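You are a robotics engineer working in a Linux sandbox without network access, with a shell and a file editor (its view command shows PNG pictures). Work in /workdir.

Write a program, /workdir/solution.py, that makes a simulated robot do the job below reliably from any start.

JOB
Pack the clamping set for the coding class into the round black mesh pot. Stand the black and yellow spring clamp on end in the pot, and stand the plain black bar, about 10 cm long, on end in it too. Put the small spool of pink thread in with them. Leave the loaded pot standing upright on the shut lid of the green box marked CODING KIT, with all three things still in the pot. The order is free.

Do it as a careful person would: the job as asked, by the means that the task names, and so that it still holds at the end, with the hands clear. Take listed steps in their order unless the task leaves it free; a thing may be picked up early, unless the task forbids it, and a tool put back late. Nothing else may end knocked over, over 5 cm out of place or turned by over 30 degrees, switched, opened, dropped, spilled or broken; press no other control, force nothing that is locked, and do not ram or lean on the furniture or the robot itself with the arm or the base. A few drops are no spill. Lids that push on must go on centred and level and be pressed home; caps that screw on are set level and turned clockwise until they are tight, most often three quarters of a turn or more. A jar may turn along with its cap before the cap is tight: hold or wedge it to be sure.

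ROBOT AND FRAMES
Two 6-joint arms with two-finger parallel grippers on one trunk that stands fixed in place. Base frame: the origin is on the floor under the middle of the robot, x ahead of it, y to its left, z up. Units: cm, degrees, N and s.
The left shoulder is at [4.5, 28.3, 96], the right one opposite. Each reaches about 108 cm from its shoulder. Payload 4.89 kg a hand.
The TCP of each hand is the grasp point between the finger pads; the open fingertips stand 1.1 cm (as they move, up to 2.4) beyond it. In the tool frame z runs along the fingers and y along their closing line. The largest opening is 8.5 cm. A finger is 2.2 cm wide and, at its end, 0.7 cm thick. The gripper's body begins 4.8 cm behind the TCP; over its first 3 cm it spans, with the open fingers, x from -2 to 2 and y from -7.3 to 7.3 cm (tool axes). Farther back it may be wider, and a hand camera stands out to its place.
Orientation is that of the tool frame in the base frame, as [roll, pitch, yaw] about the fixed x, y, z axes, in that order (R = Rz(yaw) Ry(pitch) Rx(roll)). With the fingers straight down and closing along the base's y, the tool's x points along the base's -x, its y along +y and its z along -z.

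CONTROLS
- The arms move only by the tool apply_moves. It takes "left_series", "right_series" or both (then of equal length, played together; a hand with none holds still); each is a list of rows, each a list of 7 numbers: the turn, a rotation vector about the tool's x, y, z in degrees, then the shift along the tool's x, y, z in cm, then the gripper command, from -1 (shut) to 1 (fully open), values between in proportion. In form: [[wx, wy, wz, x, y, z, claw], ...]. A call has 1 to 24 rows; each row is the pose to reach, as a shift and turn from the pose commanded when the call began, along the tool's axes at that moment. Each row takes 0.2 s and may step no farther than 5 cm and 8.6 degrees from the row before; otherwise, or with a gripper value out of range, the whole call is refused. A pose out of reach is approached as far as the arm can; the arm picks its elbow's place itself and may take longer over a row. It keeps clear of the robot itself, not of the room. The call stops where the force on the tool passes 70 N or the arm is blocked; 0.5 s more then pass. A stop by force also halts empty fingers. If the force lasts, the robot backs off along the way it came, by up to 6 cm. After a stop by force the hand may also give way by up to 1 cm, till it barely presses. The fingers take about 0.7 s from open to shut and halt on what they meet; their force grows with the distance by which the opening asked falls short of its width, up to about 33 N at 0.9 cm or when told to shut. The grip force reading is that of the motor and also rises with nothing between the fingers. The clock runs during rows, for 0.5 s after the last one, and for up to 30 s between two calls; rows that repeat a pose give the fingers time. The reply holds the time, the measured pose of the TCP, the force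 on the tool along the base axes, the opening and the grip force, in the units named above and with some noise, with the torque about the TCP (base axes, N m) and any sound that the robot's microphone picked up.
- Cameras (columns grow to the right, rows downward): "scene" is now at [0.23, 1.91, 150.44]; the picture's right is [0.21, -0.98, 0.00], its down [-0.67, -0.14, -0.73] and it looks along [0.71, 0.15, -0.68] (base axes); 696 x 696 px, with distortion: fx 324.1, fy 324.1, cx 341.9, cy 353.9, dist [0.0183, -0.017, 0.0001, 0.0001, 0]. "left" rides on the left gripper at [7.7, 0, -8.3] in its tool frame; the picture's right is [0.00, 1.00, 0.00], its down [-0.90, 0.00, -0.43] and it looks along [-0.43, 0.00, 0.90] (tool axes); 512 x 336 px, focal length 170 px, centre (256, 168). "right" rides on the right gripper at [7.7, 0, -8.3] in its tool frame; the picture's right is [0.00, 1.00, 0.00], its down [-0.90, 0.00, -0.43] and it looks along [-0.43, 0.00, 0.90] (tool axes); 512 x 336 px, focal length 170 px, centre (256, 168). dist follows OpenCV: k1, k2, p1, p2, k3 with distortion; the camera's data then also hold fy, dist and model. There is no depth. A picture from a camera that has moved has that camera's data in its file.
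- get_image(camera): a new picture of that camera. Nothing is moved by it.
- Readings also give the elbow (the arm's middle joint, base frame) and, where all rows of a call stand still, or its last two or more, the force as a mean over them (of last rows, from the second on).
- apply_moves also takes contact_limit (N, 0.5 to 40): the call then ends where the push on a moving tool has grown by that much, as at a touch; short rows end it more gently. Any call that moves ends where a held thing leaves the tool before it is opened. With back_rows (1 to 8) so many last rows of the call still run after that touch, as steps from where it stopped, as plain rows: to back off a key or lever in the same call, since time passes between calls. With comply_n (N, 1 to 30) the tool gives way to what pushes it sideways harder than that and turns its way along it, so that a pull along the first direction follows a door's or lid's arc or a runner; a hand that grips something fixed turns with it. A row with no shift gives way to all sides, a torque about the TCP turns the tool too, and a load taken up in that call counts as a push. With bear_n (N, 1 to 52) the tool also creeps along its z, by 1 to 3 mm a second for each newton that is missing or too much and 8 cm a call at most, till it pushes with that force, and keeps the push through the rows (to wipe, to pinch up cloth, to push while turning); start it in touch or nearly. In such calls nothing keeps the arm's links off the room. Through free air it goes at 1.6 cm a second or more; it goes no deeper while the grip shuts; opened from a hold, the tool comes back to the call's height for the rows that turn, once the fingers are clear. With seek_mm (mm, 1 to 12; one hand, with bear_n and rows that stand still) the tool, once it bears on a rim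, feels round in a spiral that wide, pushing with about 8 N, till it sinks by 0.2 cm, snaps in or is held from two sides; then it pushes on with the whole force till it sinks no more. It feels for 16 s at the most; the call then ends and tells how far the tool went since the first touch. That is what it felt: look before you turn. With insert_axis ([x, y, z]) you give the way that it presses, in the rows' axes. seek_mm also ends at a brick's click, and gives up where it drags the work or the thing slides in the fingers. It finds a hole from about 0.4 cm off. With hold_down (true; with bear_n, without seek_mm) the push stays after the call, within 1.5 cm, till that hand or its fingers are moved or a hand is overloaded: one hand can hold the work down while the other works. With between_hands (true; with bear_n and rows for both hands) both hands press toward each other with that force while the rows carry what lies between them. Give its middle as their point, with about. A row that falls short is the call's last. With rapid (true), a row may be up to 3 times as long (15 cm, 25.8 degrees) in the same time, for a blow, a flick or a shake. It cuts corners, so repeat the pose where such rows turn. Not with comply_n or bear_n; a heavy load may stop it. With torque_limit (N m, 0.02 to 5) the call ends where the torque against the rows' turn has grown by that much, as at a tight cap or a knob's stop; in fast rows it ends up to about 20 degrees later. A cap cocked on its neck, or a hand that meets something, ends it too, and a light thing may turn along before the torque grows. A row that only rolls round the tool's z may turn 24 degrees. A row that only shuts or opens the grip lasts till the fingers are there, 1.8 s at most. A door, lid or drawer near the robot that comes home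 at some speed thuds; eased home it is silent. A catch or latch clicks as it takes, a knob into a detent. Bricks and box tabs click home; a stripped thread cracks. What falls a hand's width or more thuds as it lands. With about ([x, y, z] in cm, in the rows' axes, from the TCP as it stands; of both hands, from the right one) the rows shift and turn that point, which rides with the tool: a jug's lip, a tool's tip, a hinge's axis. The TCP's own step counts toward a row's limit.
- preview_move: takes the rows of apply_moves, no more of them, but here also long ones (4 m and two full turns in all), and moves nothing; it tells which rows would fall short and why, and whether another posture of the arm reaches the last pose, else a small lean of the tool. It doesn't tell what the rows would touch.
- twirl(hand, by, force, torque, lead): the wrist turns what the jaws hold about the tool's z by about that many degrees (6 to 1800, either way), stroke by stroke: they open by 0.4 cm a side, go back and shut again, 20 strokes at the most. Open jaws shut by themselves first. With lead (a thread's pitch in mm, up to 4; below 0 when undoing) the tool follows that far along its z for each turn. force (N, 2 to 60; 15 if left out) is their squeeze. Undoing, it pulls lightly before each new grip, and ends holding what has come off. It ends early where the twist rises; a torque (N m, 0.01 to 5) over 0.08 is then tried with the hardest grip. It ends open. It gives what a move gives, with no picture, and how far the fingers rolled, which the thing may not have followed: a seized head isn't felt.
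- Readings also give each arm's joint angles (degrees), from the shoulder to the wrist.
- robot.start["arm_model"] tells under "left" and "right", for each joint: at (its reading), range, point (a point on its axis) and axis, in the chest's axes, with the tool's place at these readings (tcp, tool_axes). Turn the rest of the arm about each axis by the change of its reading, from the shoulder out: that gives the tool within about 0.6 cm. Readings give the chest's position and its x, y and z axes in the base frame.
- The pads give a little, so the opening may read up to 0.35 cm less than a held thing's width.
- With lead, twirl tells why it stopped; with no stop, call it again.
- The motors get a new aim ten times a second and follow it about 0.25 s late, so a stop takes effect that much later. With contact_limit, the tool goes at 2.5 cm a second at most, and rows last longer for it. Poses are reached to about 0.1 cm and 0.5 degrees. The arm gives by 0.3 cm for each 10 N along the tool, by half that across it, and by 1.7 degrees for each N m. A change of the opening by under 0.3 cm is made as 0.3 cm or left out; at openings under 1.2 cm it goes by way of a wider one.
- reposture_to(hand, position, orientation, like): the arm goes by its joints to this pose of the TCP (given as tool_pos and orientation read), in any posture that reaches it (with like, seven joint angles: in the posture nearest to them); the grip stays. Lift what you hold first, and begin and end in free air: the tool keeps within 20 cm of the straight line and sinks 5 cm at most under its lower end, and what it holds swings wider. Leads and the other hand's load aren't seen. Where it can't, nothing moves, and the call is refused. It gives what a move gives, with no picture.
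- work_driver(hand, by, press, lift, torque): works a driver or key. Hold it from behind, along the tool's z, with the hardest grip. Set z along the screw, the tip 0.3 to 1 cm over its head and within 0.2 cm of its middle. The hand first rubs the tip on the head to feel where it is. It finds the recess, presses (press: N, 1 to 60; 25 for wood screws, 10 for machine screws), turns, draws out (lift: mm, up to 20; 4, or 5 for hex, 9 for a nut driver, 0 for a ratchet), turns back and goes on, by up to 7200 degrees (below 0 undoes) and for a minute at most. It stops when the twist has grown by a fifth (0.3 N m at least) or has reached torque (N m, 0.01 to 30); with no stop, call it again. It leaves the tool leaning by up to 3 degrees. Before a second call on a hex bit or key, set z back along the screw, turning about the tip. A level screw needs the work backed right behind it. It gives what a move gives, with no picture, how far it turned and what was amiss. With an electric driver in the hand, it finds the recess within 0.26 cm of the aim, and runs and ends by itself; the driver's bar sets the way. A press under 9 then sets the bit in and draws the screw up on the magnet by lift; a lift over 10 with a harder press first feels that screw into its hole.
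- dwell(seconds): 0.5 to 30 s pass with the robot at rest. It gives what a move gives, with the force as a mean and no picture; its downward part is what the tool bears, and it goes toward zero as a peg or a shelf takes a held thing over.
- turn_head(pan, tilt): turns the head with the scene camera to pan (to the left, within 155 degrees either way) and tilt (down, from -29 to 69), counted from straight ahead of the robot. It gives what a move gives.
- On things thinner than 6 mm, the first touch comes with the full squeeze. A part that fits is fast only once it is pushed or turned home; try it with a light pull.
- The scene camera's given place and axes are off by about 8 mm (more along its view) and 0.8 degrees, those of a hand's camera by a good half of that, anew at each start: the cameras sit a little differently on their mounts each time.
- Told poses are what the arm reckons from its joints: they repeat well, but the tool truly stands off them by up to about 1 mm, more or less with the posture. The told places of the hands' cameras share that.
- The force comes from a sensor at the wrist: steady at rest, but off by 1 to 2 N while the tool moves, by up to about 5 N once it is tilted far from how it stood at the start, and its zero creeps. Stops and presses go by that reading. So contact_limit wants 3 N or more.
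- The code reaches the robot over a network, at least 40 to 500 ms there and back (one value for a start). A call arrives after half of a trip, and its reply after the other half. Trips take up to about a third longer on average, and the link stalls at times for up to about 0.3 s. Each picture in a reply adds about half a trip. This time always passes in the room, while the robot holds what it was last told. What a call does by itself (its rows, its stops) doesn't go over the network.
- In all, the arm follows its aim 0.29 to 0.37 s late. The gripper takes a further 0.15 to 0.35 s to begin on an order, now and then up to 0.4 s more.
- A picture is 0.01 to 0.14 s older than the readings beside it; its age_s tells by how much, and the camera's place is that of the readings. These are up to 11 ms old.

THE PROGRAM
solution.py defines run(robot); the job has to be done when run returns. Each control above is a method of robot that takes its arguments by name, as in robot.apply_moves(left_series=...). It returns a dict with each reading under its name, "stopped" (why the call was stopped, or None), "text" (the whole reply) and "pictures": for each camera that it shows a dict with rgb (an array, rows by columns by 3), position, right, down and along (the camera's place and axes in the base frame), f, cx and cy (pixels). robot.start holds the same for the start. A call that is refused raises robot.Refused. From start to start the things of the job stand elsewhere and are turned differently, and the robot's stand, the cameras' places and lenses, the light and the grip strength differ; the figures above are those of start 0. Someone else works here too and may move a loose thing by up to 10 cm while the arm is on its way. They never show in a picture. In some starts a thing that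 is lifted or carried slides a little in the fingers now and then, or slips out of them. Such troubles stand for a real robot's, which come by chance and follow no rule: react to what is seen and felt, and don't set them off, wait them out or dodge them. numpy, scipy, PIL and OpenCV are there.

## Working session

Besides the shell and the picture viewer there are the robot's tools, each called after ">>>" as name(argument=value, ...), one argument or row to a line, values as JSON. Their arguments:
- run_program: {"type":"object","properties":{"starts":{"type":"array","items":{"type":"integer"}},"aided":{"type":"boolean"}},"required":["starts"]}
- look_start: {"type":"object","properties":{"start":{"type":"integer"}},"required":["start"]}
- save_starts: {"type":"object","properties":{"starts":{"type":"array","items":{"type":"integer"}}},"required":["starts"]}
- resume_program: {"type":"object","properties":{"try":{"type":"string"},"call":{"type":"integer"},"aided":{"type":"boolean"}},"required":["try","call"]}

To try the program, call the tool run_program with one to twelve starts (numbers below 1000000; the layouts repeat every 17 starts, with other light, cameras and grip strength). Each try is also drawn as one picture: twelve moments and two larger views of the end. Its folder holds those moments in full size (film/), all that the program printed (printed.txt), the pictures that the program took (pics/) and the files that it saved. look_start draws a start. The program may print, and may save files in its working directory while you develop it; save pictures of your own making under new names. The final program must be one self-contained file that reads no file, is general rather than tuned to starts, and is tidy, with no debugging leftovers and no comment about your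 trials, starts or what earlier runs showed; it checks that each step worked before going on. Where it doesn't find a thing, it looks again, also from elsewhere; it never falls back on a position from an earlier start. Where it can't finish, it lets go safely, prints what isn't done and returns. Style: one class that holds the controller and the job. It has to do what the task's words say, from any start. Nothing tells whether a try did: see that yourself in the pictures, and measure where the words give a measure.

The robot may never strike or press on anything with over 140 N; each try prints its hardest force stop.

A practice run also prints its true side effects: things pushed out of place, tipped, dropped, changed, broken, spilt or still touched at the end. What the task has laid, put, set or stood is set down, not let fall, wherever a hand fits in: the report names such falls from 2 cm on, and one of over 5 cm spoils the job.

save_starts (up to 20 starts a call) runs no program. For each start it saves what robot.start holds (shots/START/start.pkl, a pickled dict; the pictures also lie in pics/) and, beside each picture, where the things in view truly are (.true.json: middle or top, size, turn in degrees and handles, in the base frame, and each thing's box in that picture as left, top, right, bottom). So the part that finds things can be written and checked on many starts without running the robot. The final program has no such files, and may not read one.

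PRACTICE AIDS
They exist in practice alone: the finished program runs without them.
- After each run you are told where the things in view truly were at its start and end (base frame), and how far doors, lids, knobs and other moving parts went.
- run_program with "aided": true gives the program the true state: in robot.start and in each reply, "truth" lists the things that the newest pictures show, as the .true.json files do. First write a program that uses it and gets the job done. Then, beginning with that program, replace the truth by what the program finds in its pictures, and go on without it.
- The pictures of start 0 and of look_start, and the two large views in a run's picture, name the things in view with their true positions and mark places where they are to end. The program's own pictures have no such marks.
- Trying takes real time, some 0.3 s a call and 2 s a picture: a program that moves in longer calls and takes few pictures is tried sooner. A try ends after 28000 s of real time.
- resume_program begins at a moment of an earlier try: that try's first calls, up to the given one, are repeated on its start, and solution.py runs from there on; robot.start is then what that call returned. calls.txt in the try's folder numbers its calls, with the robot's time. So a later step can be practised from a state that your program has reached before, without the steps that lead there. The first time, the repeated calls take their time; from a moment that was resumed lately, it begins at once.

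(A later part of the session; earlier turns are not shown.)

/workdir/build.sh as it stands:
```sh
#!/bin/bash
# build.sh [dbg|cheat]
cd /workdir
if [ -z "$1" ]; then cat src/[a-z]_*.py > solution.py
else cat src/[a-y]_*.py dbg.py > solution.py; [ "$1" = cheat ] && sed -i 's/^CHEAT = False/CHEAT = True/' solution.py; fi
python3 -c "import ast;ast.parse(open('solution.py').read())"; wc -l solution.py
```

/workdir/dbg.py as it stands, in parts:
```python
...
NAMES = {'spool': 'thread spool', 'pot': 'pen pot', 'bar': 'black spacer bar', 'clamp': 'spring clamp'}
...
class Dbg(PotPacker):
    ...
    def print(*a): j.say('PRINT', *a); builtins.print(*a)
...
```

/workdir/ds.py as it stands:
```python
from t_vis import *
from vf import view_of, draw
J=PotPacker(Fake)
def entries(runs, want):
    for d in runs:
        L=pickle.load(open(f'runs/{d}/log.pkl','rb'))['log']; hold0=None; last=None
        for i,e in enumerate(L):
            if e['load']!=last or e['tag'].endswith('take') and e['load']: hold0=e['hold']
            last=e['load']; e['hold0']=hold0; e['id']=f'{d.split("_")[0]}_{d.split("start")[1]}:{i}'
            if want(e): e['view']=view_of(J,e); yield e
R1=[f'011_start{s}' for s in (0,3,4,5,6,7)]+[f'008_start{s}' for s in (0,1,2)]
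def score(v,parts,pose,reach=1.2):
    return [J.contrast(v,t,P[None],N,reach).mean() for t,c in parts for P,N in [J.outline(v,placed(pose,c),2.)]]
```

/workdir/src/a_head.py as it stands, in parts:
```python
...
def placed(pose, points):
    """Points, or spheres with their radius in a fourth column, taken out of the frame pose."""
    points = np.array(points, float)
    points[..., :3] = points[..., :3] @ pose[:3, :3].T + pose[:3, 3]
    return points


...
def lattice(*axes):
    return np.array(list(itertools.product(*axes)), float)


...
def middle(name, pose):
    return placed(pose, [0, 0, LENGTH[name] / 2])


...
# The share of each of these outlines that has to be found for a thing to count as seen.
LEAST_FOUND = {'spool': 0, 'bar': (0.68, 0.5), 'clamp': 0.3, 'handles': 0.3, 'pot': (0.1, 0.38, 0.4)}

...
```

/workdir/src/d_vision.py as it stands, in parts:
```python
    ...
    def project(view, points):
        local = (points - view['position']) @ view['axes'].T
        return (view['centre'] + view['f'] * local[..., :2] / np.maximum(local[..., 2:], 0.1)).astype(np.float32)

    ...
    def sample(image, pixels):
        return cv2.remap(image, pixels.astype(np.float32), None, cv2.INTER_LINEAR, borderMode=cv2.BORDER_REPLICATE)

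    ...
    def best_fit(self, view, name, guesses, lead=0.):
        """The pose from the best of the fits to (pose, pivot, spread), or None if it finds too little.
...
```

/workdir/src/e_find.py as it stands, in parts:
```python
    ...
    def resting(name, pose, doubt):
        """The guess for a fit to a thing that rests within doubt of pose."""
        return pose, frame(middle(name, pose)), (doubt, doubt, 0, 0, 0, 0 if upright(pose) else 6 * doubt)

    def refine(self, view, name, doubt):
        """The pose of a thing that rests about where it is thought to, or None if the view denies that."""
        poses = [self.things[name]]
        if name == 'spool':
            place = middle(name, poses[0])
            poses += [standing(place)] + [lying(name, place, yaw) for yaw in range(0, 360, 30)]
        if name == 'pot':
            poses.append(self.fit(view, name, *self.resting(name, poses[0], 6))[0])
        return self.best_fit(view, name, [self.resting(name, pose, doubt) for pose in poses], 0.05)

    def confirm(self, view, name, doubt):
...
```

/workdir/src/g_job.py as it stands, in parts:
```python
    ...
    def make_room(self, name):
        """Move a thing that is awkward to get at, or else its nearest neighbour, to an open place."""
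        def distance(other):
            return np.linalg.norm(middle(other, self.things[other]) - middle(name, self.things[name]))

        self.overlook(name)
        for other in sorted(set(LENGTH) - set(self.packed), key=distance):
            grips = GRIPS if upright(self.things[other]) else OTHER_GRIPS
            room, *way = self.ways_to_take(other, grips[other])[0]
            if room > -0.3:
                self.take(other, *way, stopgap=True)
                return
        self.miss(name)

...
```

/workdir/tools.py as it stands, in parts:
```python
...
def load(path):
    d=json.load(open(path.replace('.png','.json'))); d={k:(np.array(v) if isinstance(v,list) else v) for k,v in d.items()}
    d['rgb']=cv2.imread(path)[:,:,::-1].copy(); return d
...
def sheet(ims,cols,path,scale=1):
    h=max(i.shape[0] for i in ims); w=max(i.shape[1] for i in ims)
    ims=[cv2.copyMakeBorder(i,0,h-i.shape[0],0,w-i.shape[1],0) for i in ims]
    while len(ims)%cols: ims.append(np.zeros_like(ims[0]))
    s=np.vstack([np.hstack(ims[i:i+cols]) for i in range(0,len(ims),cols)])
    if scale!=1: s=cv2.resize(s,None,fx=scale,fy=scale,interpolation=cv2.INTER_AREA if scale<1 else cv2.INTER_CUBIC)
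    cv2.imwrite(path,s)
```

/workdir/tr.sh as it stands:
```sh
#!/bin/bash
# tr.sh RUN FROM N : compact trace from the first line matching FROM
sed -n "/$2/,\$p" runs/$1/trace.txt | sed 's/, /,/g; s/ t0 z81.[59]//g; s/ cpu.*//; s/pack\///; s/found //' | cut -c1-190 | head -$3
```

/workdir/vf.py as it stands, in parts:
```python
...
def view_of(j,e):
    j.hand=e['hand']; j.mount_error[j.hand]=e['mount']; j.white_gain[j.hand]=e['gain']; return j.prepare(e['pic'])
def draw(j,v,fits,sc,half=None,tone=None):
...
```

>>> run_program(
  starts=[6],
  aided=true,
)

```text
start 6: the program ran to its end; ended at 833 s after 520 calls; force stops 0; side effects: pen pot tipped; pen pot was dropped, not set down; pen pot was let fall 11 cm into its place; picture: runs/014_start6/film.png
truly, at the start (base frame, cm): thread spool middle [58.1, 10.4, 83.6], turned -81.0 degrees; pen pot middle [72.0, 5.5, 86.4], turned 160.0 degrees; spring clamp middle [72.5, 28.3, 82.7], turned -168.0 degrees; black spacer bar middle [55.0, -26.3, 82.4], turned 2.0 degrees; kit box middle [97.0, 6.3, 103.4], turned -91.0 degrees
truly, at the end (base frame, cm): thread spool middle [72.6, 8.5, 83.1], turned -20.0 degrees; pen pot middle [69.6, 4.3, 85.4], turned -36.0 degrees; spring clamp middle [72.5, 28.3, 82.7], turned -168.0 degrees; black spacer bar middle [66.4, -15.7, 82.3], turned -175.0 degrees; kit box middle [97.0, 6.3, 103.4], turned -91.0 degrees; lamp pouch middle [50.6, -50.2, 82.3], turned -48.0 degrees
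truly, parts that move: science class set lid turns from 0 (shut) to 130 (open) degrees: -0 at the start, -0 to -0 on the way, -0 at the end; spray bottle trigger turns from 0 (shut) to 20 (open) degrees: -0 at the start, -0 to -0 on the way, -0 at the end; coding kit lid turns from 0 (shut) to 130 (open) degrees: -0 at the start, -0 to -0 on the way, -0 at the end; motors kit lid turns from 0 (shut) to 130 (open) degrees: -0 at the start, -0 to -0 on the way, -0 at the end; first circuits lid turns from 0 (shut) to 130 (open) degrees: -0 at the start, -0 to -0 on the way, -0 at the end; test key slides from 0 (shut) to 2 (open) mm: -0 at the start, -0 to -0 on the way, -0 at the end; tester spring contact slides from 0 (shut) to 4 (open) mm: -0 at the start, -0 to -0 on the way, -0 at the end
Setback: the jaws did not close on the bar.
Setback: the bar is not where it was.
Setback: a move was cut short.
Setback: the bar is not where it was.
Setback: the bar is not where it was.
Setback: the bar is not where it was.
Setback: the bar is not where it was.
Setback: the bar is not where it was.
Setback: the bar is off its place.
Setback: a move was cut short.
Setback: a move was cut short.
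Setback: the pot is not where it was.
Setback: the pot is not where it was.
Setback: the pot is not where it was.
Setback: a move was cut short.
Setback: the pot is not where it was.
Setback: the pot is not where it was.
Setback: the pot is not where it was.
Setback: the pot is not where it was.
Setback: the pot is not where it was.
Setback: the pot is not where it was.
Setback: the pot is not where it was.
Setback: the pot is not where it was.
Setback: the pot is not where it was.
Setback: the pot is not where it was.
Setback: the pot is not where it was.
Not done: the bar is not in the pot; the clamp is not in the pot; the pot does not stand on the lid.
```

```bash
cd /workdir && ./tr.sh 014_start6 "plan bar" 100 | sed 's/spool:\[[^]]*\]//' | grep -v "inspect_pot\|fit spool\|fit pot 0/2.*m 0.[23]" | cut -c1-170 | head -70
```

```text
 105.3 plan bar right tilt 46.0 slot 37.0
 117.9 PIC 25 take  pot:[72.1,5.6,86.4]
 117.9   fit bar 0/1 [0.76,0.82] m 0.43 moved [0.29,3.47] err [-0.08,0.05,0.0] 
 120.9 PIC 26 take  pot:[72.1,5.6,86.4]
 120.9   fit bar 0/1 [0.76,0.76] m 0.43 moved [0.06,0.32] err [-0.11,0.08,0.0] 
 126.9   grip 0.0 28.6
 131.9 PRINT Setback: the jaws did not close on the bar.
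 140.7 plan bar right tilt 54.0 slot 37.0
 148.2 PIC 28 take  pot:[72.1,5.6,86.4]
 148.2   fit bar 0/1 [0.0,0.0] m -0.0 moved [0.27,0.02] err [-5.46,-3.68,0.0] NONE
 148.2 PRINT Setback: the bar is not where it was.
 177.8 search bar [60.0,-23.0,82.4] true [60.1,-22.6,82.4] 0
 177.8 plan bar right tilt 54.0 slot 37.0
 183.7 PIC 39 take  pot:[72.1,5.6,86.4]
 183.7   fit bar 0/1 [1.0,0.7] m 0.38 moved [0.56,3.59] err [-0.08,0.04,0.0] 
 186.2 PIC 40 take  pot:[72.1,5.6,86.4]
 186.2   fit bar 0/1 [0.7,0.76] m 0.35 moved [0.08,0.18] err [-0.11,0.1,0.0] 
 192.4   grip 1.6 35.5
 196.5 PIC 41 take  pot:[72.1,5.6,86.4] bar:[60.0,-22.6,96.4] t0 z95.5
 198.1   fit bar 0/16 [0.87,0.77] m 0.39 moved [0.0,0.0] err [-0.01,0.1,0.0] 
 201.8   STOP right stopped in row 7 (right hand): the held thing left the tool; the commanded pose is now the measured one short [-5.82,-21.81,-4.89] F [0.4,-0.5,-0.3] o
 201.8 PRINT Setback: a move was cut short.
 231.9 search bar [66.5,-16.0,82.4] true [66.4,-15.7,82.3] 90
 231.9 plan bar right tilt 62.0 slot 37.0
 238.1 PIC 52 take  pot:[72.1,5.6,86.4]
 238.1   fit bar 0/1 [0.98,0.73] m 0.47 moved [0.63,4.81] err [-0.01,0.23,0.1] 
 240.4 PIC 53 take  pot:[72.1,5.6,86.4]
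 240.4   fit bar 0/1 [0.6,0.72] m 0.43 moved [0.08,0.38] err [-0.05,0.2,0.1] NONE
 240.4 PRINT Setback: the bar is not where it was.
 272.1 search bar [66.5,-16.0,82.4] true [66.4,-15.7,82.3] 90
 272.1 plan bar right tilt 62.0 slot 37.0
 277.9 PIC 64 take  pot:[72.1,5.6,86.4]
 277.9   fit bar 0/1 [0.98,0.7] m 0.45 moved [0.6,4.23] err [-0.03,0.23,0.1] 
 281.1 PIC 65 take  pot:[72.1,5.6,86.4]
 281.1   fit bar 0/1 [0.64,0.78] m 0.42 moved [0.06,0.23] err [-0.09,0.19,0.1] NONE
 281.1 PRINT Setback: the bar is not where it was.
 312.7 search bar [66.5,-15.5,82.4] true [66.4,-15.7,82.3] 90
 312.7 plan bar right tilt 54.0 slot 37.0
 318.9 PIC 76 take  pot:[72.1,5.6,86.4]
 318.9   fit bar 0/1 [0.98,0.7] m 0.46 moved [0.27,1.36] err [-0.05,0.26,0.1] 
 321.4 PIC 77 take  pot:[72.1,5.6,86.4]
 321.4   fit bar 0/1 [0.61,0.76] m 0.43 moved [0.06,0.36] err [-0.06,0.22,0.1] NONE
 321.4 PRINT Setback: the bar is not where it was.
 353.7 search bar [49.0,42.5,82.4] true [66.4,-15.7,82.3] 90
 353.7 plan bar left tilt 46.0 slot 37.0
 365.9 PIC 88 take  pot:[72.1,5.6,86.4]
 365.9   fit bar 0/1 [0.43,0.18] m 0.19 moved [1.71,4.82] err [-17.22,56.62,0.1] NONE
 365.9 PRINT Setback: the bar is not where it was.
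 395.8 search bar [49.5,54.5,82.4] true [66.4,-15.7,82.3] 90
 395.8 plan bar left tilt 46.0 slot 37.0
 404.9 PIC 99 take  pot:[72.1,5.6,86.4]
 404.9   fit bar 0/1 [0.44,0.18] m 0.17 moved [1.13,1.12] err [-17.26,69.17,0.1] NONE
 404.9 PRINT Setback: the bar is not where it was.
 435.2 search bar [67.5,-42.5,82.4] true [66.4,-15.7,82.3] 90
 435.2 plan bar None
 445.2 PIC 110 make_room/overlook  pot:[72.1,5.6,86.4]
 445.2   fit bar 0/1 [0.96,0.67] m 0.33 moved [3.26,4.19] err [4.1,-27.06,0.1] 
 445.2 PRINT Setback: the bar is off its place.
 450.4 plan bar None
 457.7 PIC 112 make_room/overlook  pot:[72.1,5.6,86.4]
 457.7   fit bar 0/1 [0.96,0.56] m 0.34 moved [0.08,0.45] err [4.08,-27.09,0.1] 
 467.5 PIC 113 make_room/take  pot:[72.1,5.6,86.4]
 470.5 PIC 114 make_room/take  pot:[72.1,5.6,86.4]
 479.2   grip 7.96 35.7
 483.4 PIC 115 make_room/take  t0 z95.8 pot:[72.2,5.7,100.3] t0 z95.4
 490.8 PIC 116 put_aside  t0 z95.7 pot:[61.9,-5.0,100.3] t0 z95.3
 498.6   STOP left touch short [-0.13,0.01,1.51] F [-0.7,-0.7,0.4] op 7.96 z 89.21
 509.4 plan bar None
```

```bash
cd /workdir && ./tr.sh 014_start6 " 509.4" 60 | sed 's/spool:\[[^]]*\]//' | grep -v "fit spool\|fit pot 0/2.*m 0.[23]" | cut -c1-200 | head -24;  python3 vf.py 3 014_start6 x2,100 53 52 110 112 88 40
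```

```text
 509.4 PIC 117 inspect_pot/overlook  pot:[61.9,-5.0,86.4]
 509.4 plan bar None
 520.5 PIC 118 make_room/overlook  pot:[61.9,-5.0,86.4]
 520.5   fit bar 0/1 [0.94,0.67] m 0.43 moved [0.21,0.78] err [4.22,-27.06,0.1] 
 525.6 PIC 119 make_room/take  pot:[61.9,-5.0,86.4]
 528.3 PIC 120 make_room/take  pot:[61.9,-5.0,86.4]
 536.5   grip 7.96 35.3
 539.8   STOP right stopped in row 6 (right hand): the held thing left the tool; the commanded pose is now the measured one short [-0.04,0.13,-6.19] F [-3.1,-3.3,1.3] op 4.49 z 97.01
 539.8 PRINT Setback: a move was cut short.
 564.4 search pot [63.5,-5.0,86.4] true [62.8,-5.2,86.4] 0
 567.8 PIC 130 inspect_pot/overlook  pot:[62.8,-5.2,86.4]
 567.8 plan bar None
 573.2 PIC 131 make_room/overlook  pot:[62.8,-5.2,86.4]
 573.2   fit bar 0/1 [0.96,0.67] m 0.42 moved [0.06,0.1] err [4.18,-27.01,0.1] 
 578.3 PIC 132 make_room/take  pot:[62.8,-5.2,86.4]
 581.0 PIC 133 make_room/take  pot:[62.8,-5.2,86.4]
 589.2   grip 7.96 35.4
 593.4 PIC 134 make_room/take  t0 z95.8 pot:[62.8,-5.2,100.3] t0 z95.4
 600.6 PIC 135 put_aside  t0 z95.8 pot:[61.9,-4.8,100.3] t0 z95.4
 608.5   STOP right touch short [-0.05,0.03,1.58] F [2.3,-0.9,0.1] op 7.96 z 89.28
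 618.5 PIC 136 inspect_pot/overlook  pot:[61.9,-4.8,86.4]
 618.5 plan bar None
 624.0 PIC 137 make_room/overlook  pot:[61.9,-4.8,86.4]
 624.0   fit bar 0/1 [0.96,0.78] m 0.43 moved [0.05,0.15] err [4.14,-26.98,0.1] 
```

View /workdir/v/a.png

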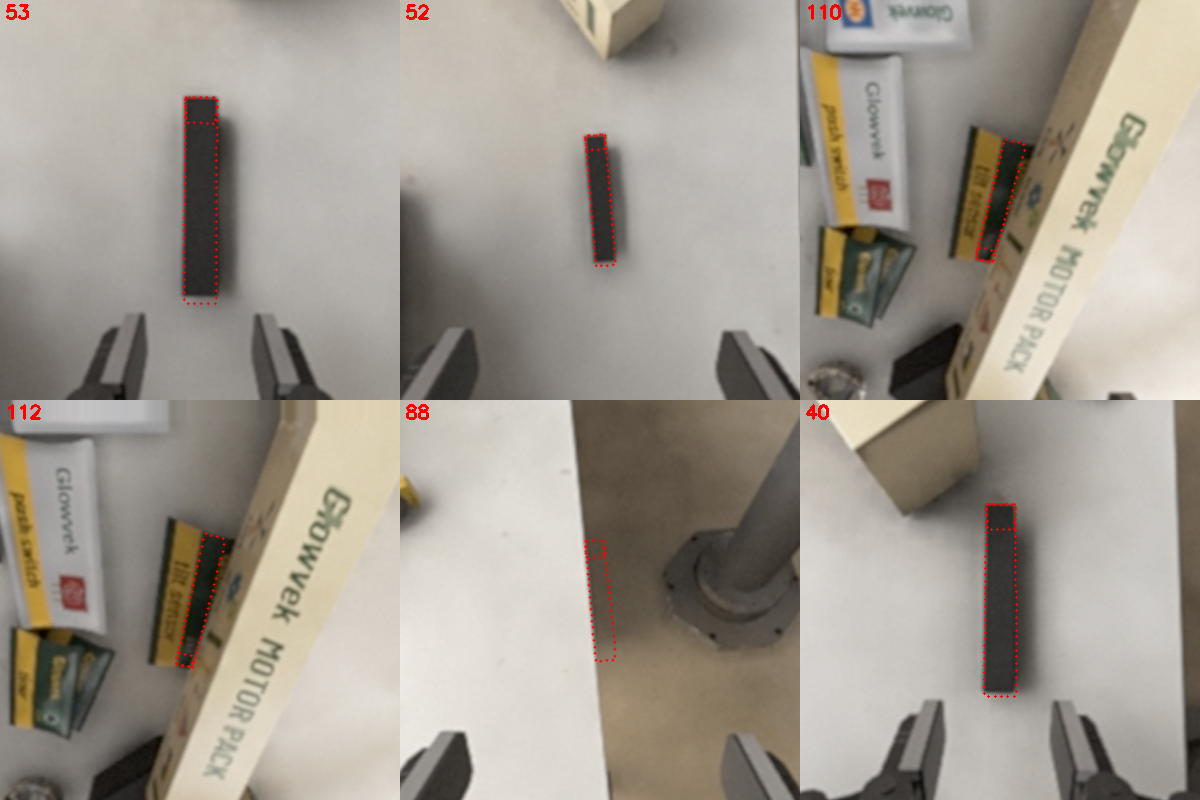

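```bash
cd /workdir && cat > t_sl.py <<'E'
import glob,re,sys
W={'2.7':'S','2.8':'S','1.6':'B','1.5':'C','1.4':'C','7.':'P','8.':'P'}
for d in sorted(glob.glob('runs/0*/trace.txt')):
    if len(sys.argv)>1 and not any(a in d for a in sys.argv[1:]): continue
    o=[]; t0=0; name=None
    for l in open(d):
        w=l.split()
        if len(w)<2: continue
        if w[1]=='plan': name=w[2]
        if w[1]=='grip' and float(w[2])>1: t0=float(w[0]); o.append('P' if float(w[2])>7 else (name or '?')[0].upper())
        if 'left the tool' in l or 'slipped' in l: o[-1]+='!(%.0fs z%s)'%(float(w[0])-t0, w[w.index('z')+1][:5] if 'z' in w else '')
    if o: print(d[5:-10],' '.join(o))
E
python3 t_sl.py; ./tr.sh 014_start6 " 624.0" 60 | sed 's/spool:\[[^]]*\]//' | grep -v "fit spool\|fit pot 0/2.*m 0.[23]" | cut -c1-200 | head -12
```

```text
008_start0 S B C P
008_start1 S B C P
008_start2 S B C P
011_start0 S B C P
011_start3 S B C!(1s z90.4) C P
011_start4 S B B!(7s z109.8) B C P
011_start5 S B C!(2s z90.5) C!(406s z126.9)
011_start6 S B C!(2s z90.86) C
011_start7 S B C C
012_start3 S B!(6s z101.8) B!(5s z98.44) B C P
012_start4 S B!(12s z107.8) B B C P
012_start5 S B!(35s z110.7)
012_start6 S B C
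012_start7 S B C C P
012_start9 S B C P
014_start6 S B!(9s z100.6) P P!(3s z97.01) P P!(4s z103.2)
 624.0 PIC 137 make_room/overlook  pot:[61.9,-4.8,86.4]
 624.0   fit bar 0/1 [0.96,0.78] m 0.43 moved [0.05,0.15] err [4.14,-26.98,0.1] 
 628.9 PIC 138 make_room/take  pot:[61.9,-4.8,86.4]
 631.8 PIC 139 make_room/take  pot:[61.9,-4.8,86.4]
 640.4   grip 7.96 35.6
 644.6   STOP right stopped in row 10 (right hand): the held thing left the tool; the commanded pose is now the measured one short [0.05,-0.03,0.03] F [-3.1,-2.5,1.1] op 6.57 z 103.23 heard:
 644.6 PRINT Setback: a move was cut short.
 667.6 search pot [70.5,3.0,86.4] true [69.6,4.3,85.4] 90
 671.2 PIC 149 inspect_pot/overlook  t85 z81.1 pot:[69.6,4.3,85.4] t90 z80.7
 671.2   fit pot 1/2 [0.55,0.05,0.35] m 0.19 moved [0.02,0.0] err [10.88,4.9,1.0] NONE
 671.2 PRINT Setback: the pot is not where it was.
 675.2 PIC 150 inspect_pot/overlook  t85 z81.1 pot:[69.6,4.3,85.4] t90 z80.7
```

```bash
cd /workdir && cat > t_c.py <<'E'
from ds import *
R=[d[5:] for d in sorted(glob.glob('runs/01[124]_*'))]
P,N=[],[]
for e in entries(R,lambda e:not e['load'] and e['fits'] and e['fits'][0][0]=='bar'):
    f=e['fits'][0]; v=e['view']; T=e['truth'].get(NAMES['bar'])
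    ok=T is not None and np.linalg.norm(middle('bar',f[4])-T['centre'])<.8
    px=J.project(v,placed(f[4],lattice([-.8],(-.4,0,.4),np.linspace(.7,9.3,12))))[None]
    g=J.project(v,placed(f[4],lattice([.8],(-2.5,2.5),np.linspace(.7,9.3,12))))[None]
    (P if ok else N).append([*f[5],f[6],J.sample(v['colour'],px).mean(),J.sample(v['light'],px).mean(),J.sample(v['light'],px).std(),J.sample(v['colour'],g).mean()])
np.set_printoptions(precision=2,suppress=True)
print(len(P)); print(np.percentile(P,[0,5,50,95,100],axis=0)); print(np.array(N))
E
python3 t_c.py
```

```text
47Traceback (most recent call last):
  File "/workdir/t_c.py", line 11, in <module>
    print(len(P)); print(np.percentile(P,[0,5,50,95,100],axis=0)); print(np.array(N))
                         ~~~~~~~~~~~~~^^^^^^^^^^^^^^^^^^^^^^^^^^
    a = np.asanyarray(a)
ValueError: setting an array element with a sequence. The requested array has an inhomogeneous shape after 1 dimensions. The detected shape was (47,) + inhomogeneous part.
```

```bash
cd /workdir && sed -i "s/\[\*f\[5\],f\[6\]/[f[5][0],f[5][-1],f[6]/" t_c.py && python3 t_c.py
```

```text
47
[[0.59 0.59 0.19 0.01 0.04 0.   0.01]
 [0.62 0.6  0.24 0.02 0.06 0.   0.01]
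 [0.98 0.76 0.45 0.03 0.13 0.01 0.02]
 [1.   1.   0.55 0.07 0.17 0.02 0.07]
 [1.   1.   0.56 0.08 0.19 0.02 0.07]]
[[ 0.    0.   -0.    0.02  0.87  0.02  0.01]
 [ 0.    0.   -0.    0.01  0.89  0.04  0.01]
 [ 0.43  0.18  0.19  0.25  0.24  0.04  0.14]
 [ 0.44  0.18  0.17  0.28  0.32  0.11  0.15]
 [ 0.96  0.67  0.33  0.14  0.07  0.03  0.59]
 [ 0.96  0.56  0.34  0.15  0.07  0.03  0.59]
 [ 0.94  0.67  0.43  0.16  0.05  0.02  0.63]
 [ 0.96  0.67  0.42  0.16  0.05  0.02  0.63]
 [ 0.96  0.78  0.43  0.16  0.05  0.02  0.62]]
```

```bash
cd /workdir && cat > ed.py <<'E'
def sub(f,a,b,n=1):
    f='/workdir/'+f; s=open(f).read(); assert s.count(a)>=1,(f,a); open(f,'w').write(s.replace(a,b,n))
def between(f,a,z,b):
    f='/workdir/'+f; s=open(f).read(); i=s.index(a); j=s.index(z,i+1) if z else len(s); open(f,'w').write(s[:i]+b+s[j:])
H,B,V,F,P,G=['src/'+n+'.py' for n in ('a_head','b_arm','d_vision','e_find','f_plan','g_job')]
E
python3 - <<'E'
from ed import *
sub(H,"'bar': (0.68, 0.5)","'bar': (0.5, 0.45)")
sub(F,"""        return self.best_fit(view, name, [self.resting(name, pose, doubt) for pose in poses], 0.05)
""","""        pose = self.best_fit(view, name, [self.resting(name, pose, doubt) for pose in poses], 0.05)
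        if name == 'bar' and pose is not None:
            face = self.project(view, placed(pose, lattice([-0.8], (-0.4, 0, 0.4), range(1, 10))))
            return pose if self.sample(view['colour'], face[None]).mean() < 0.125 else None
        return pose
""")
sub(G,"""            if room > -0.3:
""","""            if room > -0.3 and distance(other) < 25:
""")
E
./build.sh dbg
```

```text
1243 solution.py
```

>>> run_program(
  starts=[5,8,10,11,12,13,14,16],
  aided=true,
)

```text
start 5: the program ran to its end; ended at 299 s after 153 calls; force stops 0; side effects: none; picture: runs/015_start5/film.png
truly, at the start (base frame, cm): thread spool middle [52.3, -24.3, 83.6], turned -132.0 degrees; pen pot middle [49.6, 10.8, 86.4], turned -119.0 degrees; spring clamp middle [63.5, 28.3, 82.7], turned 160.0 degrees; black spacer bar middle [64.8, -0.6, 82.4], turned -170.0 degrees; kit box middle [92.0, 6.3, 103.4], turned -91.0 degrees
truly, at the end (base frame, cm): thread spool middle [91.4, 4.0, 109.2], turned -164.0 degrees; pen pot middle [89.9, 5.6, 111.6], turned -121.0 degrees; spring clamp middle [88.8, 3.3, 114.8], turned -167.0 degrees; black spacer bar middle [91.6, 6.6, 112.1], turned -55.0 degrees; kit box middle [92.0, 6.3, 103.4], turned -91.0 degrees; lamp pouch middle [45.6, -50.2, 82.3], turned -48.0 degrees
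truly, parts that move: spray bottle trigger turns from 0 (shut) to 20 (open) degrees: -0 at the start, -0 to -0 on the way, -0 at the end; science class set lid turns from 0 (shut) to 130 (open) degrees: -0 at the start, -0 to -0 on the way, -0 at the end; coding kit lid turns from 0 (shut) to 130 (open) degrees: -0 at the start, -0 to -0 on the way, -0 at the end; first circuits lid turns from 0 (shut) to 130 (open) degrees: -0 at the start, -0 to -0 on the way, -0 at the end; motors kit lid turns from 0 (shut) to 130 (open) degrees: -0 at the start, -0 to -0 on the way, -0 at the end; middle window handle turns from 0 (shut) to 110 (open) degrees: -0 at the start, -0 to -0 on the way, -0 at the end
Done.

start 8: the program ran to its end; ended at 381 s after 216 calls; force stops 0; side effects: none; picture: runs/015_start8/film.png
truly, at the start (base frame, cm): thread spool middle [56.1, -16.9, 83.6], turned -66.0 degrees; pen pot middle [65.4, 16.1, 86.4], turned 111.0 degrees; spring clamp middle [60.9, 39.9, 82.7], turned -21.0 degrees; black spacer bar middle [64.3, -9.7, 82.4], turned -164.0 degrees; kit box middle [92.0, 11.3, 103.4], turned -91.0 degrees
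truly, at the end (base frame, cm): thread spool middle [92.2, 9.1, 109.2], turned -58.0 degrees; pen pot middle [90.6, 10.5, 111.6], turned 105.0 degrees; spring clamp middle [90.1, 8.0, 114.7], turned -151.0 degrees; black spacer bar middle [92.3, 12.1, 112.1], turned -50.0 degrees; kit box middle [92.0, 11.3, 103.4], turned -91.0 degrees; lamp pouch middle [45.6, -45.2, 82.3], turned -48.0 degrees; fan pouch middle [52.0, -57.1, 83.6], turned -60.0 degrees
truly, parts that move: spray bottle trigger turns from 0 (shut) to 20 (open) degrees: -0 at the start, -0 to -0 on the way, -0 at the end; science class set lid turns from 0 (shut) to 130 (open) degrees: -0 at the start, -0 to -0 on the way, -0 at the end; coding kit lid turns from 0 (shut) to 130 (open) degrees: -0 at the start, -0 to -0 on the way, -0 at the end; motors kit lid turns from 0 (shut) to 130 (open) degrees: -0 at the start, -0 to -0 on the way, -0 at the end; first circuits lid turns from 0 (shut) to 130 (open) degrees: -0 at the start, -0 to -0 on the way, -0 at the end; middle window handle turns from 0 (shut) to 110 (open) degrees: -0 at the start, -0 to -0 on the way, -0 at the end
Setback: the bar is not where it was.
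Setback: a move was cut short.
Done.

start 10: the program ran to its end; ended at 341 s after 192 calls; force stops 0; side effects: none; picture: runs/015_start10/film.png
truly, at the start (base frame, cm): thread spool middle [65.3, -6.2, 83.6], turned 98.0 degrees; pen pot middle [61.2, 14.9, 86.4], turned -138.0 degrees; spring clamp middle [70.8, 42.7, 82.7], turned -82.0 degrees; black spacer bar middle [53.2, -21.4, 82.4], turned 29.0 degrees; kit box middle [97.0, 11.3, 103.4], turned -91.0 degrees
truly, at the end (base frame, cm): thread spool middle [97.5, 9.7, 109.2], turned 44.0 degrees; pen pot middle [95.8, 11.1, 111.6], turned -129.0 degrees; spring clamp middle [95.3, 8.6, 114.7], turned -160.0 degrees; black spacer bar middle [97.5, 13.0, 112.1], turned -45.0 degrees; kit box middle [97.0, 11.3, 103.4], turned -91.0 degrees
truly, parts that move: spray bottle trigger turns from 0 (shut) to 20 (open) degrees: -0 at the start, -0 to -0 on the way, -0 at the end; science class set lid turns from 0 (shut) to 130 (open) degrees: -0 at the start, -0 to -0 on the way, -0 at the end; coding kit lid turns from 0 (shut) to 130 (open) degrees: -0 at the start, -0 to -0 on the way, -0 at the end; first circuits lid turns from 0 (shut) to 130 (open) degrees: -0 at the start, -0 to -0 on the way, -0 at the end; motors kit lid turns from 0 (shut) to 130 (open) degrees: -0 at the start, -0 to -0 on the way, -0 at the end; middle window handle turns from 0 (shut) to 110 (open) degrees: -0 at the start, -0 to -0 on the way, -0 at the end
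Setback: the jaws did not close on the spool.
Setback: the spool is not where it was.
Done.

start 11: the program ran to its end; ended at 405 s after 212 calls; force stops 0; side effects: none; picture: runs/015_start11/film.png
truly, at the start (base frame, cm): thread spool middle [46.9, -17.0, 83.6], turned 158.0 degrees; pen pot middle [59.3, 2.7, 86.4], turned 99.0 degrees; spring clamp middle [59.1, 25.6, 82.7], turned 166.0 degrees; black spacer bar middle [69.3, -18.6, 82.4], turned 104.0 degrees; kit box middle [92.0, 6.3, 103.4], turned -91.0 degrees
truly, at the end (base frame, cm): thread spool middle [92.5, 4.5, 109.2], turned 112.0 degrees; pen pot middle [90.7, 5.7, 111.6], turned 104.0 degrees; spring clamp middle [91.3, 3.6, 114.6], turned -169.0 degrees; black spacer bar middle [92.4, 7.4, 112.1], turned -36.0 degrees; kit box middle [92.0, 6.3, 103.4], turned -91.0 degrees; lamp pouch middle [45.6, -50.2, 82.3], turned -48.0 degrees
truly, parts that move: spray bottle trigger turns from 0 (shut) to 20 (open) degrees: -0 at the start, -0 to -0 on the way, -0 at the end; science class set lid turns from 0 (shut) to 130 (open) degrees: -0 at the start, -0 to -0 on the way, -0 at the end; coding kit lid turns from 0 (shut) to 130 (open) degrees: -0 at the start, -0 to -0 on the way, -0 at the end; first circuits lid turns from 0 (shut) to 130 (open) degrees: -0 at the start, -0 to -0 on the way, -0 at the end; motors kit lid turns from 0 (shut) to 130 (open) degrees: -0 at the start, -0 to -0 on the way, -0 at the end; middle window handle turns from 0 (shut) to 110 (open) degrees: -0 at the start, -0 to -0 on the way, -0 at the end
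Setback: the bar is not where it was.
Setback: the pot is not where it was.
Done.

start 12: the program ran to its end; ended at 343 s after 167 calls; force stops 0; side effects: none; picture: runs/015_start12/film.png
truly, at the start (base frame, cm): thread spool middle [72.9, -2.1, 83.6], turned 133.0 degrees; pen pot middle [58.0, -6.3, 86.4], turned 145.0 degrees; spring clamp middle [58.6, 14.6, 82.7], turned 39.0 degrees; black spacer bar middle [77.4, -18.2, 82.4], turned -158.0 degrees; kit box middle [97.0, 1.3, 103.4], turned -91.0 degrees
truly, at the end (base frame, cm): thread spool middle [97.1, -1.4, 109.2], turned 103.0 degrees; pen pot middle [95.7, 0.2, 111.6], turned 138.0 degrees; spring clamp middle [94.6, -2.0, 114.7], turned -178.0 degrees; black spacer bar middle [98.0, 1.5, 112.1], turned -58.0 degrees; kit box middle [97.0, 1.3, 103.4], turned -91.0 degrees; lamp pouch middle [50.6, -55.2, 82.3], turned -48.0 degrees
truly, parts that move: science class set lid turns from 0 (shut) to 130 (open) degrees: -0 at the start, -0 to -0 on the way, -0 at the end; first circuits lid turns from 0 (shut) to 130 (open) degrees: -0 at the start, -0 to -0 on the way, -0 at the end; coding kit lid turns from 0 (shut) to 130 (open) degrees: -0 at the start, -0 to -0 on the way, -0 at the end; motors kit lid turns from 0 (shut) to 130 (open) degrees: -0 at the start, -0 to -0 on the way, -0 at the end; spray bottle trigger turns from 0 (shut) to 20 (open) degrees: -0 at the start, -0 to -0 on the way, -0 at the end; middle window handle turns from 0 (shut) to 110 (open) degrees: -0 at the start, -0 to -0 on the way, -0 at the end
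Setback: the spool has slipped out.
Setback: the pot is not where it was.
Done.

start 13: the program ran to its end; ended at 1075 s after 730 calls; force stops 0; side effects: pen pot was dropped, not set down; pen pot was let fall 5 cm into its place; picture: runs/015_start13/film.png
truly, at the start (base frame, cm): thread spool middle [49.7, 6.9, 83.6], turned -152.0 degrees; pen pot middle [69.7, 5.1, 86.4], turned 6.0 degrees; spring clamp middle [57.7, 24.9, 82.7], turned -121.0 degrees; black spacer bar middle [68.5, -20.1, 82.4], turned 55.0 degrees; kit box middle [92.0, 6.3, 103.4], turned -91.0 degrees
truly, at the end (base frame, cm): thread spool middle [71.8, 5.1, 84.0], turned 140.0 degrees; pen pot middle [70.4, 6.6, 86.4], turned -3.0 degrees; spring clamp middle [77.0, 4.1, 98.3], turned 172.0 degrees; black spacer bar middle [72.3, 7.7, 86.9], turned 79.0 degrees; kit box middle [92.0, 6.3, 103.4], turned -91.0 degrees; lamp pouch middle [45.6, -50.2, 82.3], turned -48.0 degrees
truly, parts that move: spray bottle trigger turns from 0 (shut) to 20 (open) degrees: -0 at the start, -0 to -0 on the way, -0 at the end; science class set lid turns from 0 (shut) to 130 (open) degrees: -0 at the start, -0 to -0 on the way, -0 at the end; coding kit lid turns from 0 (shut) to 130 (open) degrees: -0 at the start, -0 to -0 on the way, -0 at the end; motors kit lid turns from 0 (shut) to 130 (open) degrees: -0 at the start, -0 to -0 on the way, -0 at the end; first circuits lid turns from 0 (shut) to 130 (open) degrees: -0 at the start, -0 to -0 on the way, -0 at the end
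Setback: the spool is not where it was.
Setback: the pot is not where it was.
Setback: the bar has swung in the fingers.
Setback: the bar has swung in the fingers.
Setback: a move was cut short.
Setback: the pot has slipped out.
Setback: the clamp is not where it was.
Setback: the clamp is not where it was.
Setback: the clamp is not where it was.
Setback: the clamp is not where it was.
Setback: the clamp is not where it was.
Setback: the clamp is not where it was.
Setback: the clamp is not where it was.
Setback: the clamp is not where it was.
Setback: the clamp is not where it was.
Setback: the clamp is not where it was.
Setback: the clamp is not where it was.
Setback: the clamp is not where it was.
Setback: the clamp is not where it was.
Setback: the clamp is not where it was.
Setback: the clamp is not where it was.
Setback: the clamp is not where it was.
Setback: the clamp is not where it was.
Setback: the clamp is not where it was.
Setback: the clamp is not where it was.
Setback: the clamp is not where it was.
Not done: the clamp is not in the pot; the pot does not stand on the lid.

start 14: the program ran to its end; ended at 332 s after 158 calls; force stops 0; side effects: none; picture: runs/015_start14/film.png
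truly, at the start (base frame, cm): thread spool middle [70.7, -2.0, 83.6], turned -1.0 degrees; pen pot middle [60.3, 3.3, 86.4], turned -27.0 degrees; spring clamp middle [57.5, 38.4, 82.7], turned 10.0 degrees; black spacer bar middle [72.5, -14.2, 82.4], turned -132.0 degrees; kit box middle [97.0, 1.3, 103.4], turned -91.0 degrees
truly, at the end (base frame, cm): thread spool middle [97.5, -0.1, 109.2], turned -123.0 degrees; pen pot middle [95.8, 1.1, 111.6], turned -24.0 degrees; spring clamp middle [95.3, -1.3, 114.7], turned -163.0 degrees; black spacer bar middle [96.1, 2.4, 112.1], turned 139.0 degrees; kit box middle [97.0, 1.3, 103.4], turned -91.0 degrees; lamp pouch middle [50.6, -55.2, 82.3], turned -48.0 degrees
truly, parts that move: spray bottle trigger turns from 0 (shut) to 20 (open) degrees: -0 at the start, -0 to -0 on the way, -0 at the end; science class set lid turns from 0 (shut) to 130 (open) degrees: -0 at the start, -0 to -0 on the way, -0 at the end; coding kit lid turns from 0 (shut) to 130 (open) degrees: -0 at the start, -0 to -0 on the way, -0 at the end; first circuits lid turns from 0 (shut) to 130 (open) degrees: -0 at the start, -0 to -0 on the way, -0 at the end; motors kit lid turns from 0 (shut) to 130 (open) degrees: -0 at the start, -0 to -0 on the way, -0 at the end; middle window handle turns from 0 (shut) to 110 (open) degrees: -0 at the start, -0 to -0 on the way, -0 at the end
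Done.

start 16: the program ran to its end; ended at 274 s after 156 calls; force stops 0; side effects: none; picture: runs/015_start16/film.png
truly, at the start (base frame, cm): thread spool middle [53.9, -11.6, 83.6], turned -42.0 degrees; pen pot middle [59.8, -2.5, 86.4], turned -73.0 degrees; spring clamp middle [49.3, 33.6, 82.7], turned -159.0 degrees; black spacer bar middle [63.5, -15.8, 82.4], turned 87.0 degrees; kit box middle [87.0, 1.3, 103.4], turned -91.0 degrees
truly, at the end (base frame, cm): thread spool middle [87.4, -0.9, 109.2], turned -85.0 degrees; pen pot middle [85.7, 0.5, 111.6], turned -71.0 degrees; spring clamp middle [85.8, -1.7, 114.7], turned 178.0 degrees; black spacer bar middle [87.6, 1.7, 112.1], turned -50.0 degrees; kit box middle [87.0, 1.3, 103.4], turned -91.0 degrees; lamp pouch middle [40.6, -55.2, 82.3], turned -48.0 degrees; light sensor pouch middle [44.9, -47.0, 82.2], turned -119.0 degrees; beeper pouch middle [46.6, -59.7, 82.2], turned -30.0 degrees; fan pouch middle [47.0, -67.1, 83.6], turned -60.0 degrees
truly, parts that move: spray bottle trigger turns from 0 (shut) to 20 (open) degrees: -0 at the start, -0 to -0 on the way, -0 at the end; science class set lid turns from 0 (shut) to 130 (open) degrees: -0 at the start, -0 to -0 on the way, -0 at the end; coding kit lid turns from 0 (shut) to 130 (open) degrees: -0 at the start, -0 to -0 on the way, -0 at the end; motors kit lid turns from 0 (shut) to 130 (open) degrees: -0 at the start, -0 to -0 on the way, -0 at the end; first circuits lid turns from 0 (shut) to 130 (open) degrees: -0 at the start, -0 to -0 on the way, -0 at the end; middle window handle turns from 0 (shut) to 110 (open) degrees: -0 at the start, -0 to -0 on the way, -0 at the end
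Done.
```

```bash
cd /workdir && cat > sb.sh <<'E'
#!/bin/bash
# sb.sh RUN BEFORE AFTER [max]: context of the setbacks
grep -B$2 -A$3 PRINT runs/$1/trace.txt | sed 's/, /,/g; s/ t0 z81.[59]//g; s/ cpu.*//; s/found //; s/inspect_pot\/overlook/insp/; s/stopped in row//; s/; the commanded pose is now the measured one//; s/(.* hand): //' | cut -c1-190 | head -${4:-40}
E
chmod +x sb.sh; ./sb.sh 015_start11 2 3 14; echo; ./sb.sh 015_start12 4 5 20; echo;  ./sb.sh 015_start13 3 3 48 | tail -38
```

```text
 127.4 PIC 27 make_room/take spool:[60.8,1.0,84.0] pot:[59.3,2.5,86.4]
 127.4   fit bar 0/1 [0.0,0.0] m -0.0 moved [0.27,0.0] err [-7.0,5.44,0.0] NONE
 127.4 PRINT Setback: the bar is not where it was.
 134.6 PIC 28 insp spool:[60.8,1.0,84.0] pot:[59.3,2.5,86.4]
 134.6   fit pot 0/2 [0.79,0.74,0.86] m 0.31 moved [0.02,0.0] err [0.2,-0.07,0.0] 
 134.6   fit spool 9/22 [0.33,1.0,1.0] m 0.52 moved [0.4,0.0] err [0.25,0.01,0.05] 
--
 305.8 PIC 54 insp spool:[60.9,1.2,84.0] pot:[59.4,2.6,86.4] bar:[61.1,4.5,86.9] t90 z81.9 clamp:[58.3,-6.7,101.2] t28 z96.5
 305.8   fit pot 0/2 [0.53,0.35,0.53] m 0.25 moved [0.18,0.0] err [0.2,0.15,0.0] NONE
 305.8 PRINT Setback: the pot is not where it was.
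 311.8 PIC 55 insp spool:[60.9,1.2,84.0] pot:[59.4,2.6,86.4] bar:[61.1,4.5,86.9] t90 z81.9 clamp:[63.1,-6.0,101.1] t30 z96.1
 311.8   fit pot 0/2 [0.59,0.39,0.59] m 0.28 moved [0.24,0.0] err [0.14,0.22,0.0] 
 314.1   fit clamp 0/16 [0.77,0.97,0.71] m 0.56 moved [0.31,1.57] err [-0.1,0.0,-0.09] 
--

  95.2 PIC 22 insert spool:[58.9,-7.3,95.3] t0 z93.2 pot:[58.0,-6.3,86.4]
  96.7   fit pot 0/2 [0.63,0.89,0.8] m 0.37 moved [0.1,0.0] err [0.04,-0.01,0.0] 
 105.7   STOP right  5 the held thing left the tool short [0.01,-0.02,0.56] F [-0.5,-0.2,0.5] op 0.0 z 90.17
 105.7 PIC 23 insert spool:[59.5,-7.7,84.0] pot:[58.0,-6.3,86.4]
 107.2 PRINT Setback: the spool has slipped out.
 115.4 PIC 24 insp pot:[58.0,-6.3,86.4]
 115.4   fit pot 0/2 [0.81,0.83,0.91] m 0.32 moved [0.09,0.0] err [-0.03,0.05,0.0] 
 115.4   fit spool 9/22 [0.35,1.0,1.0] m 0.51 moved [0.37,0.0] err [-0.03,0.03,0.05] 
 115.4 plan bar right tilt 46.0 slot 37.0
 125.2 PIC 25 take spool:[59.5,-7.7,84.0] pot:[58.0,-6.3,86.4]
--
 149.3 plan bar right tilt 44.16 slot 37.0
 158.7 PIC 29 insert spool:[59.5,-7.7,84.0] pot:[58.0,-6.3,86.4] bar:[61.3,-4.2,96.8] t60 z92.1
 160.3   fit bar 0/16 [0.62,0.44] m 0.25 moved [0.0,0.0] err [-1.86,-1.12,1.4] NONE
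 160.3   fit pot 0/2 [0.35,0.62,0.32] m 0.15 moved [0.09,0.0] err [0.07,-0.05,0.0] NONE
 160.3 PRINT Setback: the pot is not where it was.
 173.9 PIC 30 insp spool:[59.5,-7.7,84.0] pot:[58.0,-6.3,86.4] bar:[59.7,5.0,99.8] t121 z95.0
 173.9   fit pot 0/2 [0.68,0.85,0.87] m 0.37 moved [0.12,0.0] err [-0.05,-0.0,0.0] 
 176.2   fit bar 10/16 [0.88,0.75] m 0.43 moved [1.49,0.38] err [-0.18,-0.1,0.3] 
 176.2 plan bar right tilt 20.35 slot 37.0

 177.2   fit pot 0/2 [0.24,0.4,0.25] m 0.1 moved [0.31,0.0] err [-0.11,-0.09,0.0] NONE
 177.2 PRINT Setback: the pot is not where it was.
 187.4 PIC 42 insp spool:[71.4,3.8,84.0] pot:[69.7,5.1,86.4] bar:[69.4,-4.9,99.1] t83 z94.0
 187.4   fit pot 0/2 [0.33,0.83,0.66] m 0.25 moved [0.14,0.0] err [-0.0,0.03,0.0] 
 189.4   fit bar 12/16 [0.75,0.76] m 0.43 moved [1.02,2.83] err [-0.29,0.18,-0.32] 
 189.4 plan bar right tilt 9.89 slot 37.0
 194.3 PIC 43 insert spool:[71.4,3.8,84.0] pot:[69.7,5.1,86.4] bar:[71.4,6.4,98.5] t83 z93.4
 195.5   fit bar 4/16 [0.81,0.5] m 0.33 moved [0.92,2.67] err [2.52,1.96,1.13] 
 195.5 PRINT Setback: the bar has swung in the fingers.
 203.9 PIC 44 insp spool:[71.4,3.8,84.0] pot:[69.7,5.1,86.4] bar:[69.3,-5.0,98.8] t82 z93.7
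 203.9   fit pot 0/2 [0.31,0.85,0.63] m 0.24 moved [0.14,0.0] err [0.14,0.05,0.0] 
 205.8   fit bar 12/16 [0.7,0.75] m 0.48 moved [1.07,2.26] err [-0.17,0.17,-1.26] 
 205.8 plan bar right tilt 4.99 slot 37.0
 210.8 PIC 45 insert spool:[71.4,3.8,84.0] pot:[69.7,5.1,86.4] bar:[71.6,6.4,99.3] t78 z94.2
 212.0   fit bar 4/16 [0.75,0.53] m 0.31 moved [1.75,3.59] err [3.07,2.43,0.02] 
 212.0 PRINT Setback: the bar has swung in the fingers.
 218.0   STOP right  11 the held thing left the tool short [-1.35,1.34,2.87] F [-0.2,-0.3,0.1] op 0.0 z 108.37 heard: thud
 218.0 PRINT Setback: a move was cut short.
 222.6 PIC 46 insp spool:[71.4,3.8,84.0] pot:[69.7,5.1,86.4]
 222.6   fit pot 0/2 [0.43,0.75,0.54] m 0.21 moved [0.12,0.0] err [0.11,-0.07,0.0] 
 222.6   fit spool 9/22 [0.3,0.89,1.0] m 0.26 moved [0.52,0.0] err [0.12,0.11,0.05] 
--
 368.9   fit pot 0/2 [0.4,0.75,0.49] m 0.25 moved [0.09,0.0] err [0.4,-0.11,0.0] 
 376.4   grip 7.72 36.7
 381.4 PIC 72 shelve/take spool:[71.4,3.7,84.0] pot:[69.9,5.0,86.4] bar:[72.1,6.3,86.9] t90 z81.9 clamp:[70.7,3.1,98.5] t81 z90.7
 382.6 PRINT Setback: the pot has slipped out.
 401.7 search pot [71.0,6.5,86.4] true [70.4,6.6,86.4] 0
 404.9 PIC 82 insp spool:[71.8,5.1,84.0] pot:[70.4,6.6,86.4] bar:[72.3,7.7,86.9] t91 z81.9 clamp:[77.0,4.1,98.3] t66 z90.9
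 404.9   fit pot 0/2 [0.64,0.73,0.69] m 0.24 moved [0.35,0.0] err [0.27,0.03,0.0] 
 404.9   fit spool 9/22 [0.25,1.0,1.0] m 0.26 moved [0.3,0.0] err [0.21,0.06,0.05] 
 404.9   fit clamp 0/7 [0.73,0.0] m 0.18 moved [1.13,26.34] err [-5.22,2.23,-8.96] NONE
 404.9 PRINT Setback: the clamp is not where it was.
 409.1 PIC 83 insp spool:[71.8,5.1,84.0] pot:[70.4,6.6,86.4] bar:[72.3,7.7,86.9] t91 z81.9
 409.1   fit pot 0/2 [0.55,0.73,0.6] m 0.23 moved [0.05,0.0] err [0.25,-0.02,0.0] 
 409.1   fit spool 9/22 [0.25,0.94,1.0] m 0.27 moved [0.32,0.0] err [0.24,0.02,0.05] 
--
 427.6 plan clamp right tilt 56.36 slot 0.0
 439.7 PIC 93 take spool:[71.8,5.1,84.0] pot:[70.4,6.6,86.4] bar:[72.3,7.7,86.9] t91 z81.9
```

```bash
cd /workdir && grep -n -A6 "^ *[0-9]* .*37[6-9]\.\| 38[0-9]\." runs/015_start13/calls.txt | cut -c1-150 | head -12; python3 - <<'E'
from ds import *
L=pickle.load(open('runs/015_start13/log.pkl','rb'))['log']
print([(i,L[i]['opening']) for i in (71,72,73)])
sheet([draw(J,view_of(J,L[i]),[],.8) for i in (71,72,82,29,42,43)],3,'v/a.png')
E
```

```text
224:224 376.4 s apply_moves
225:225 377.5 s dwell
226:226 381.4 s apply_moves
227:227 381.5 s get_image
228:228 382.6 s dwell
229:229 383.7 s dwell
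230:230 385.0 s apply_moves
231:231 389.6 s apply_moves
232:232 389.7 s get_image
233-233 391.1 s apply_moves
234-234 391.2 s get_image
235-235 392.6 s apply_moves
[(71, 8.47), (72, 5.6), (73, 8.55)]
```

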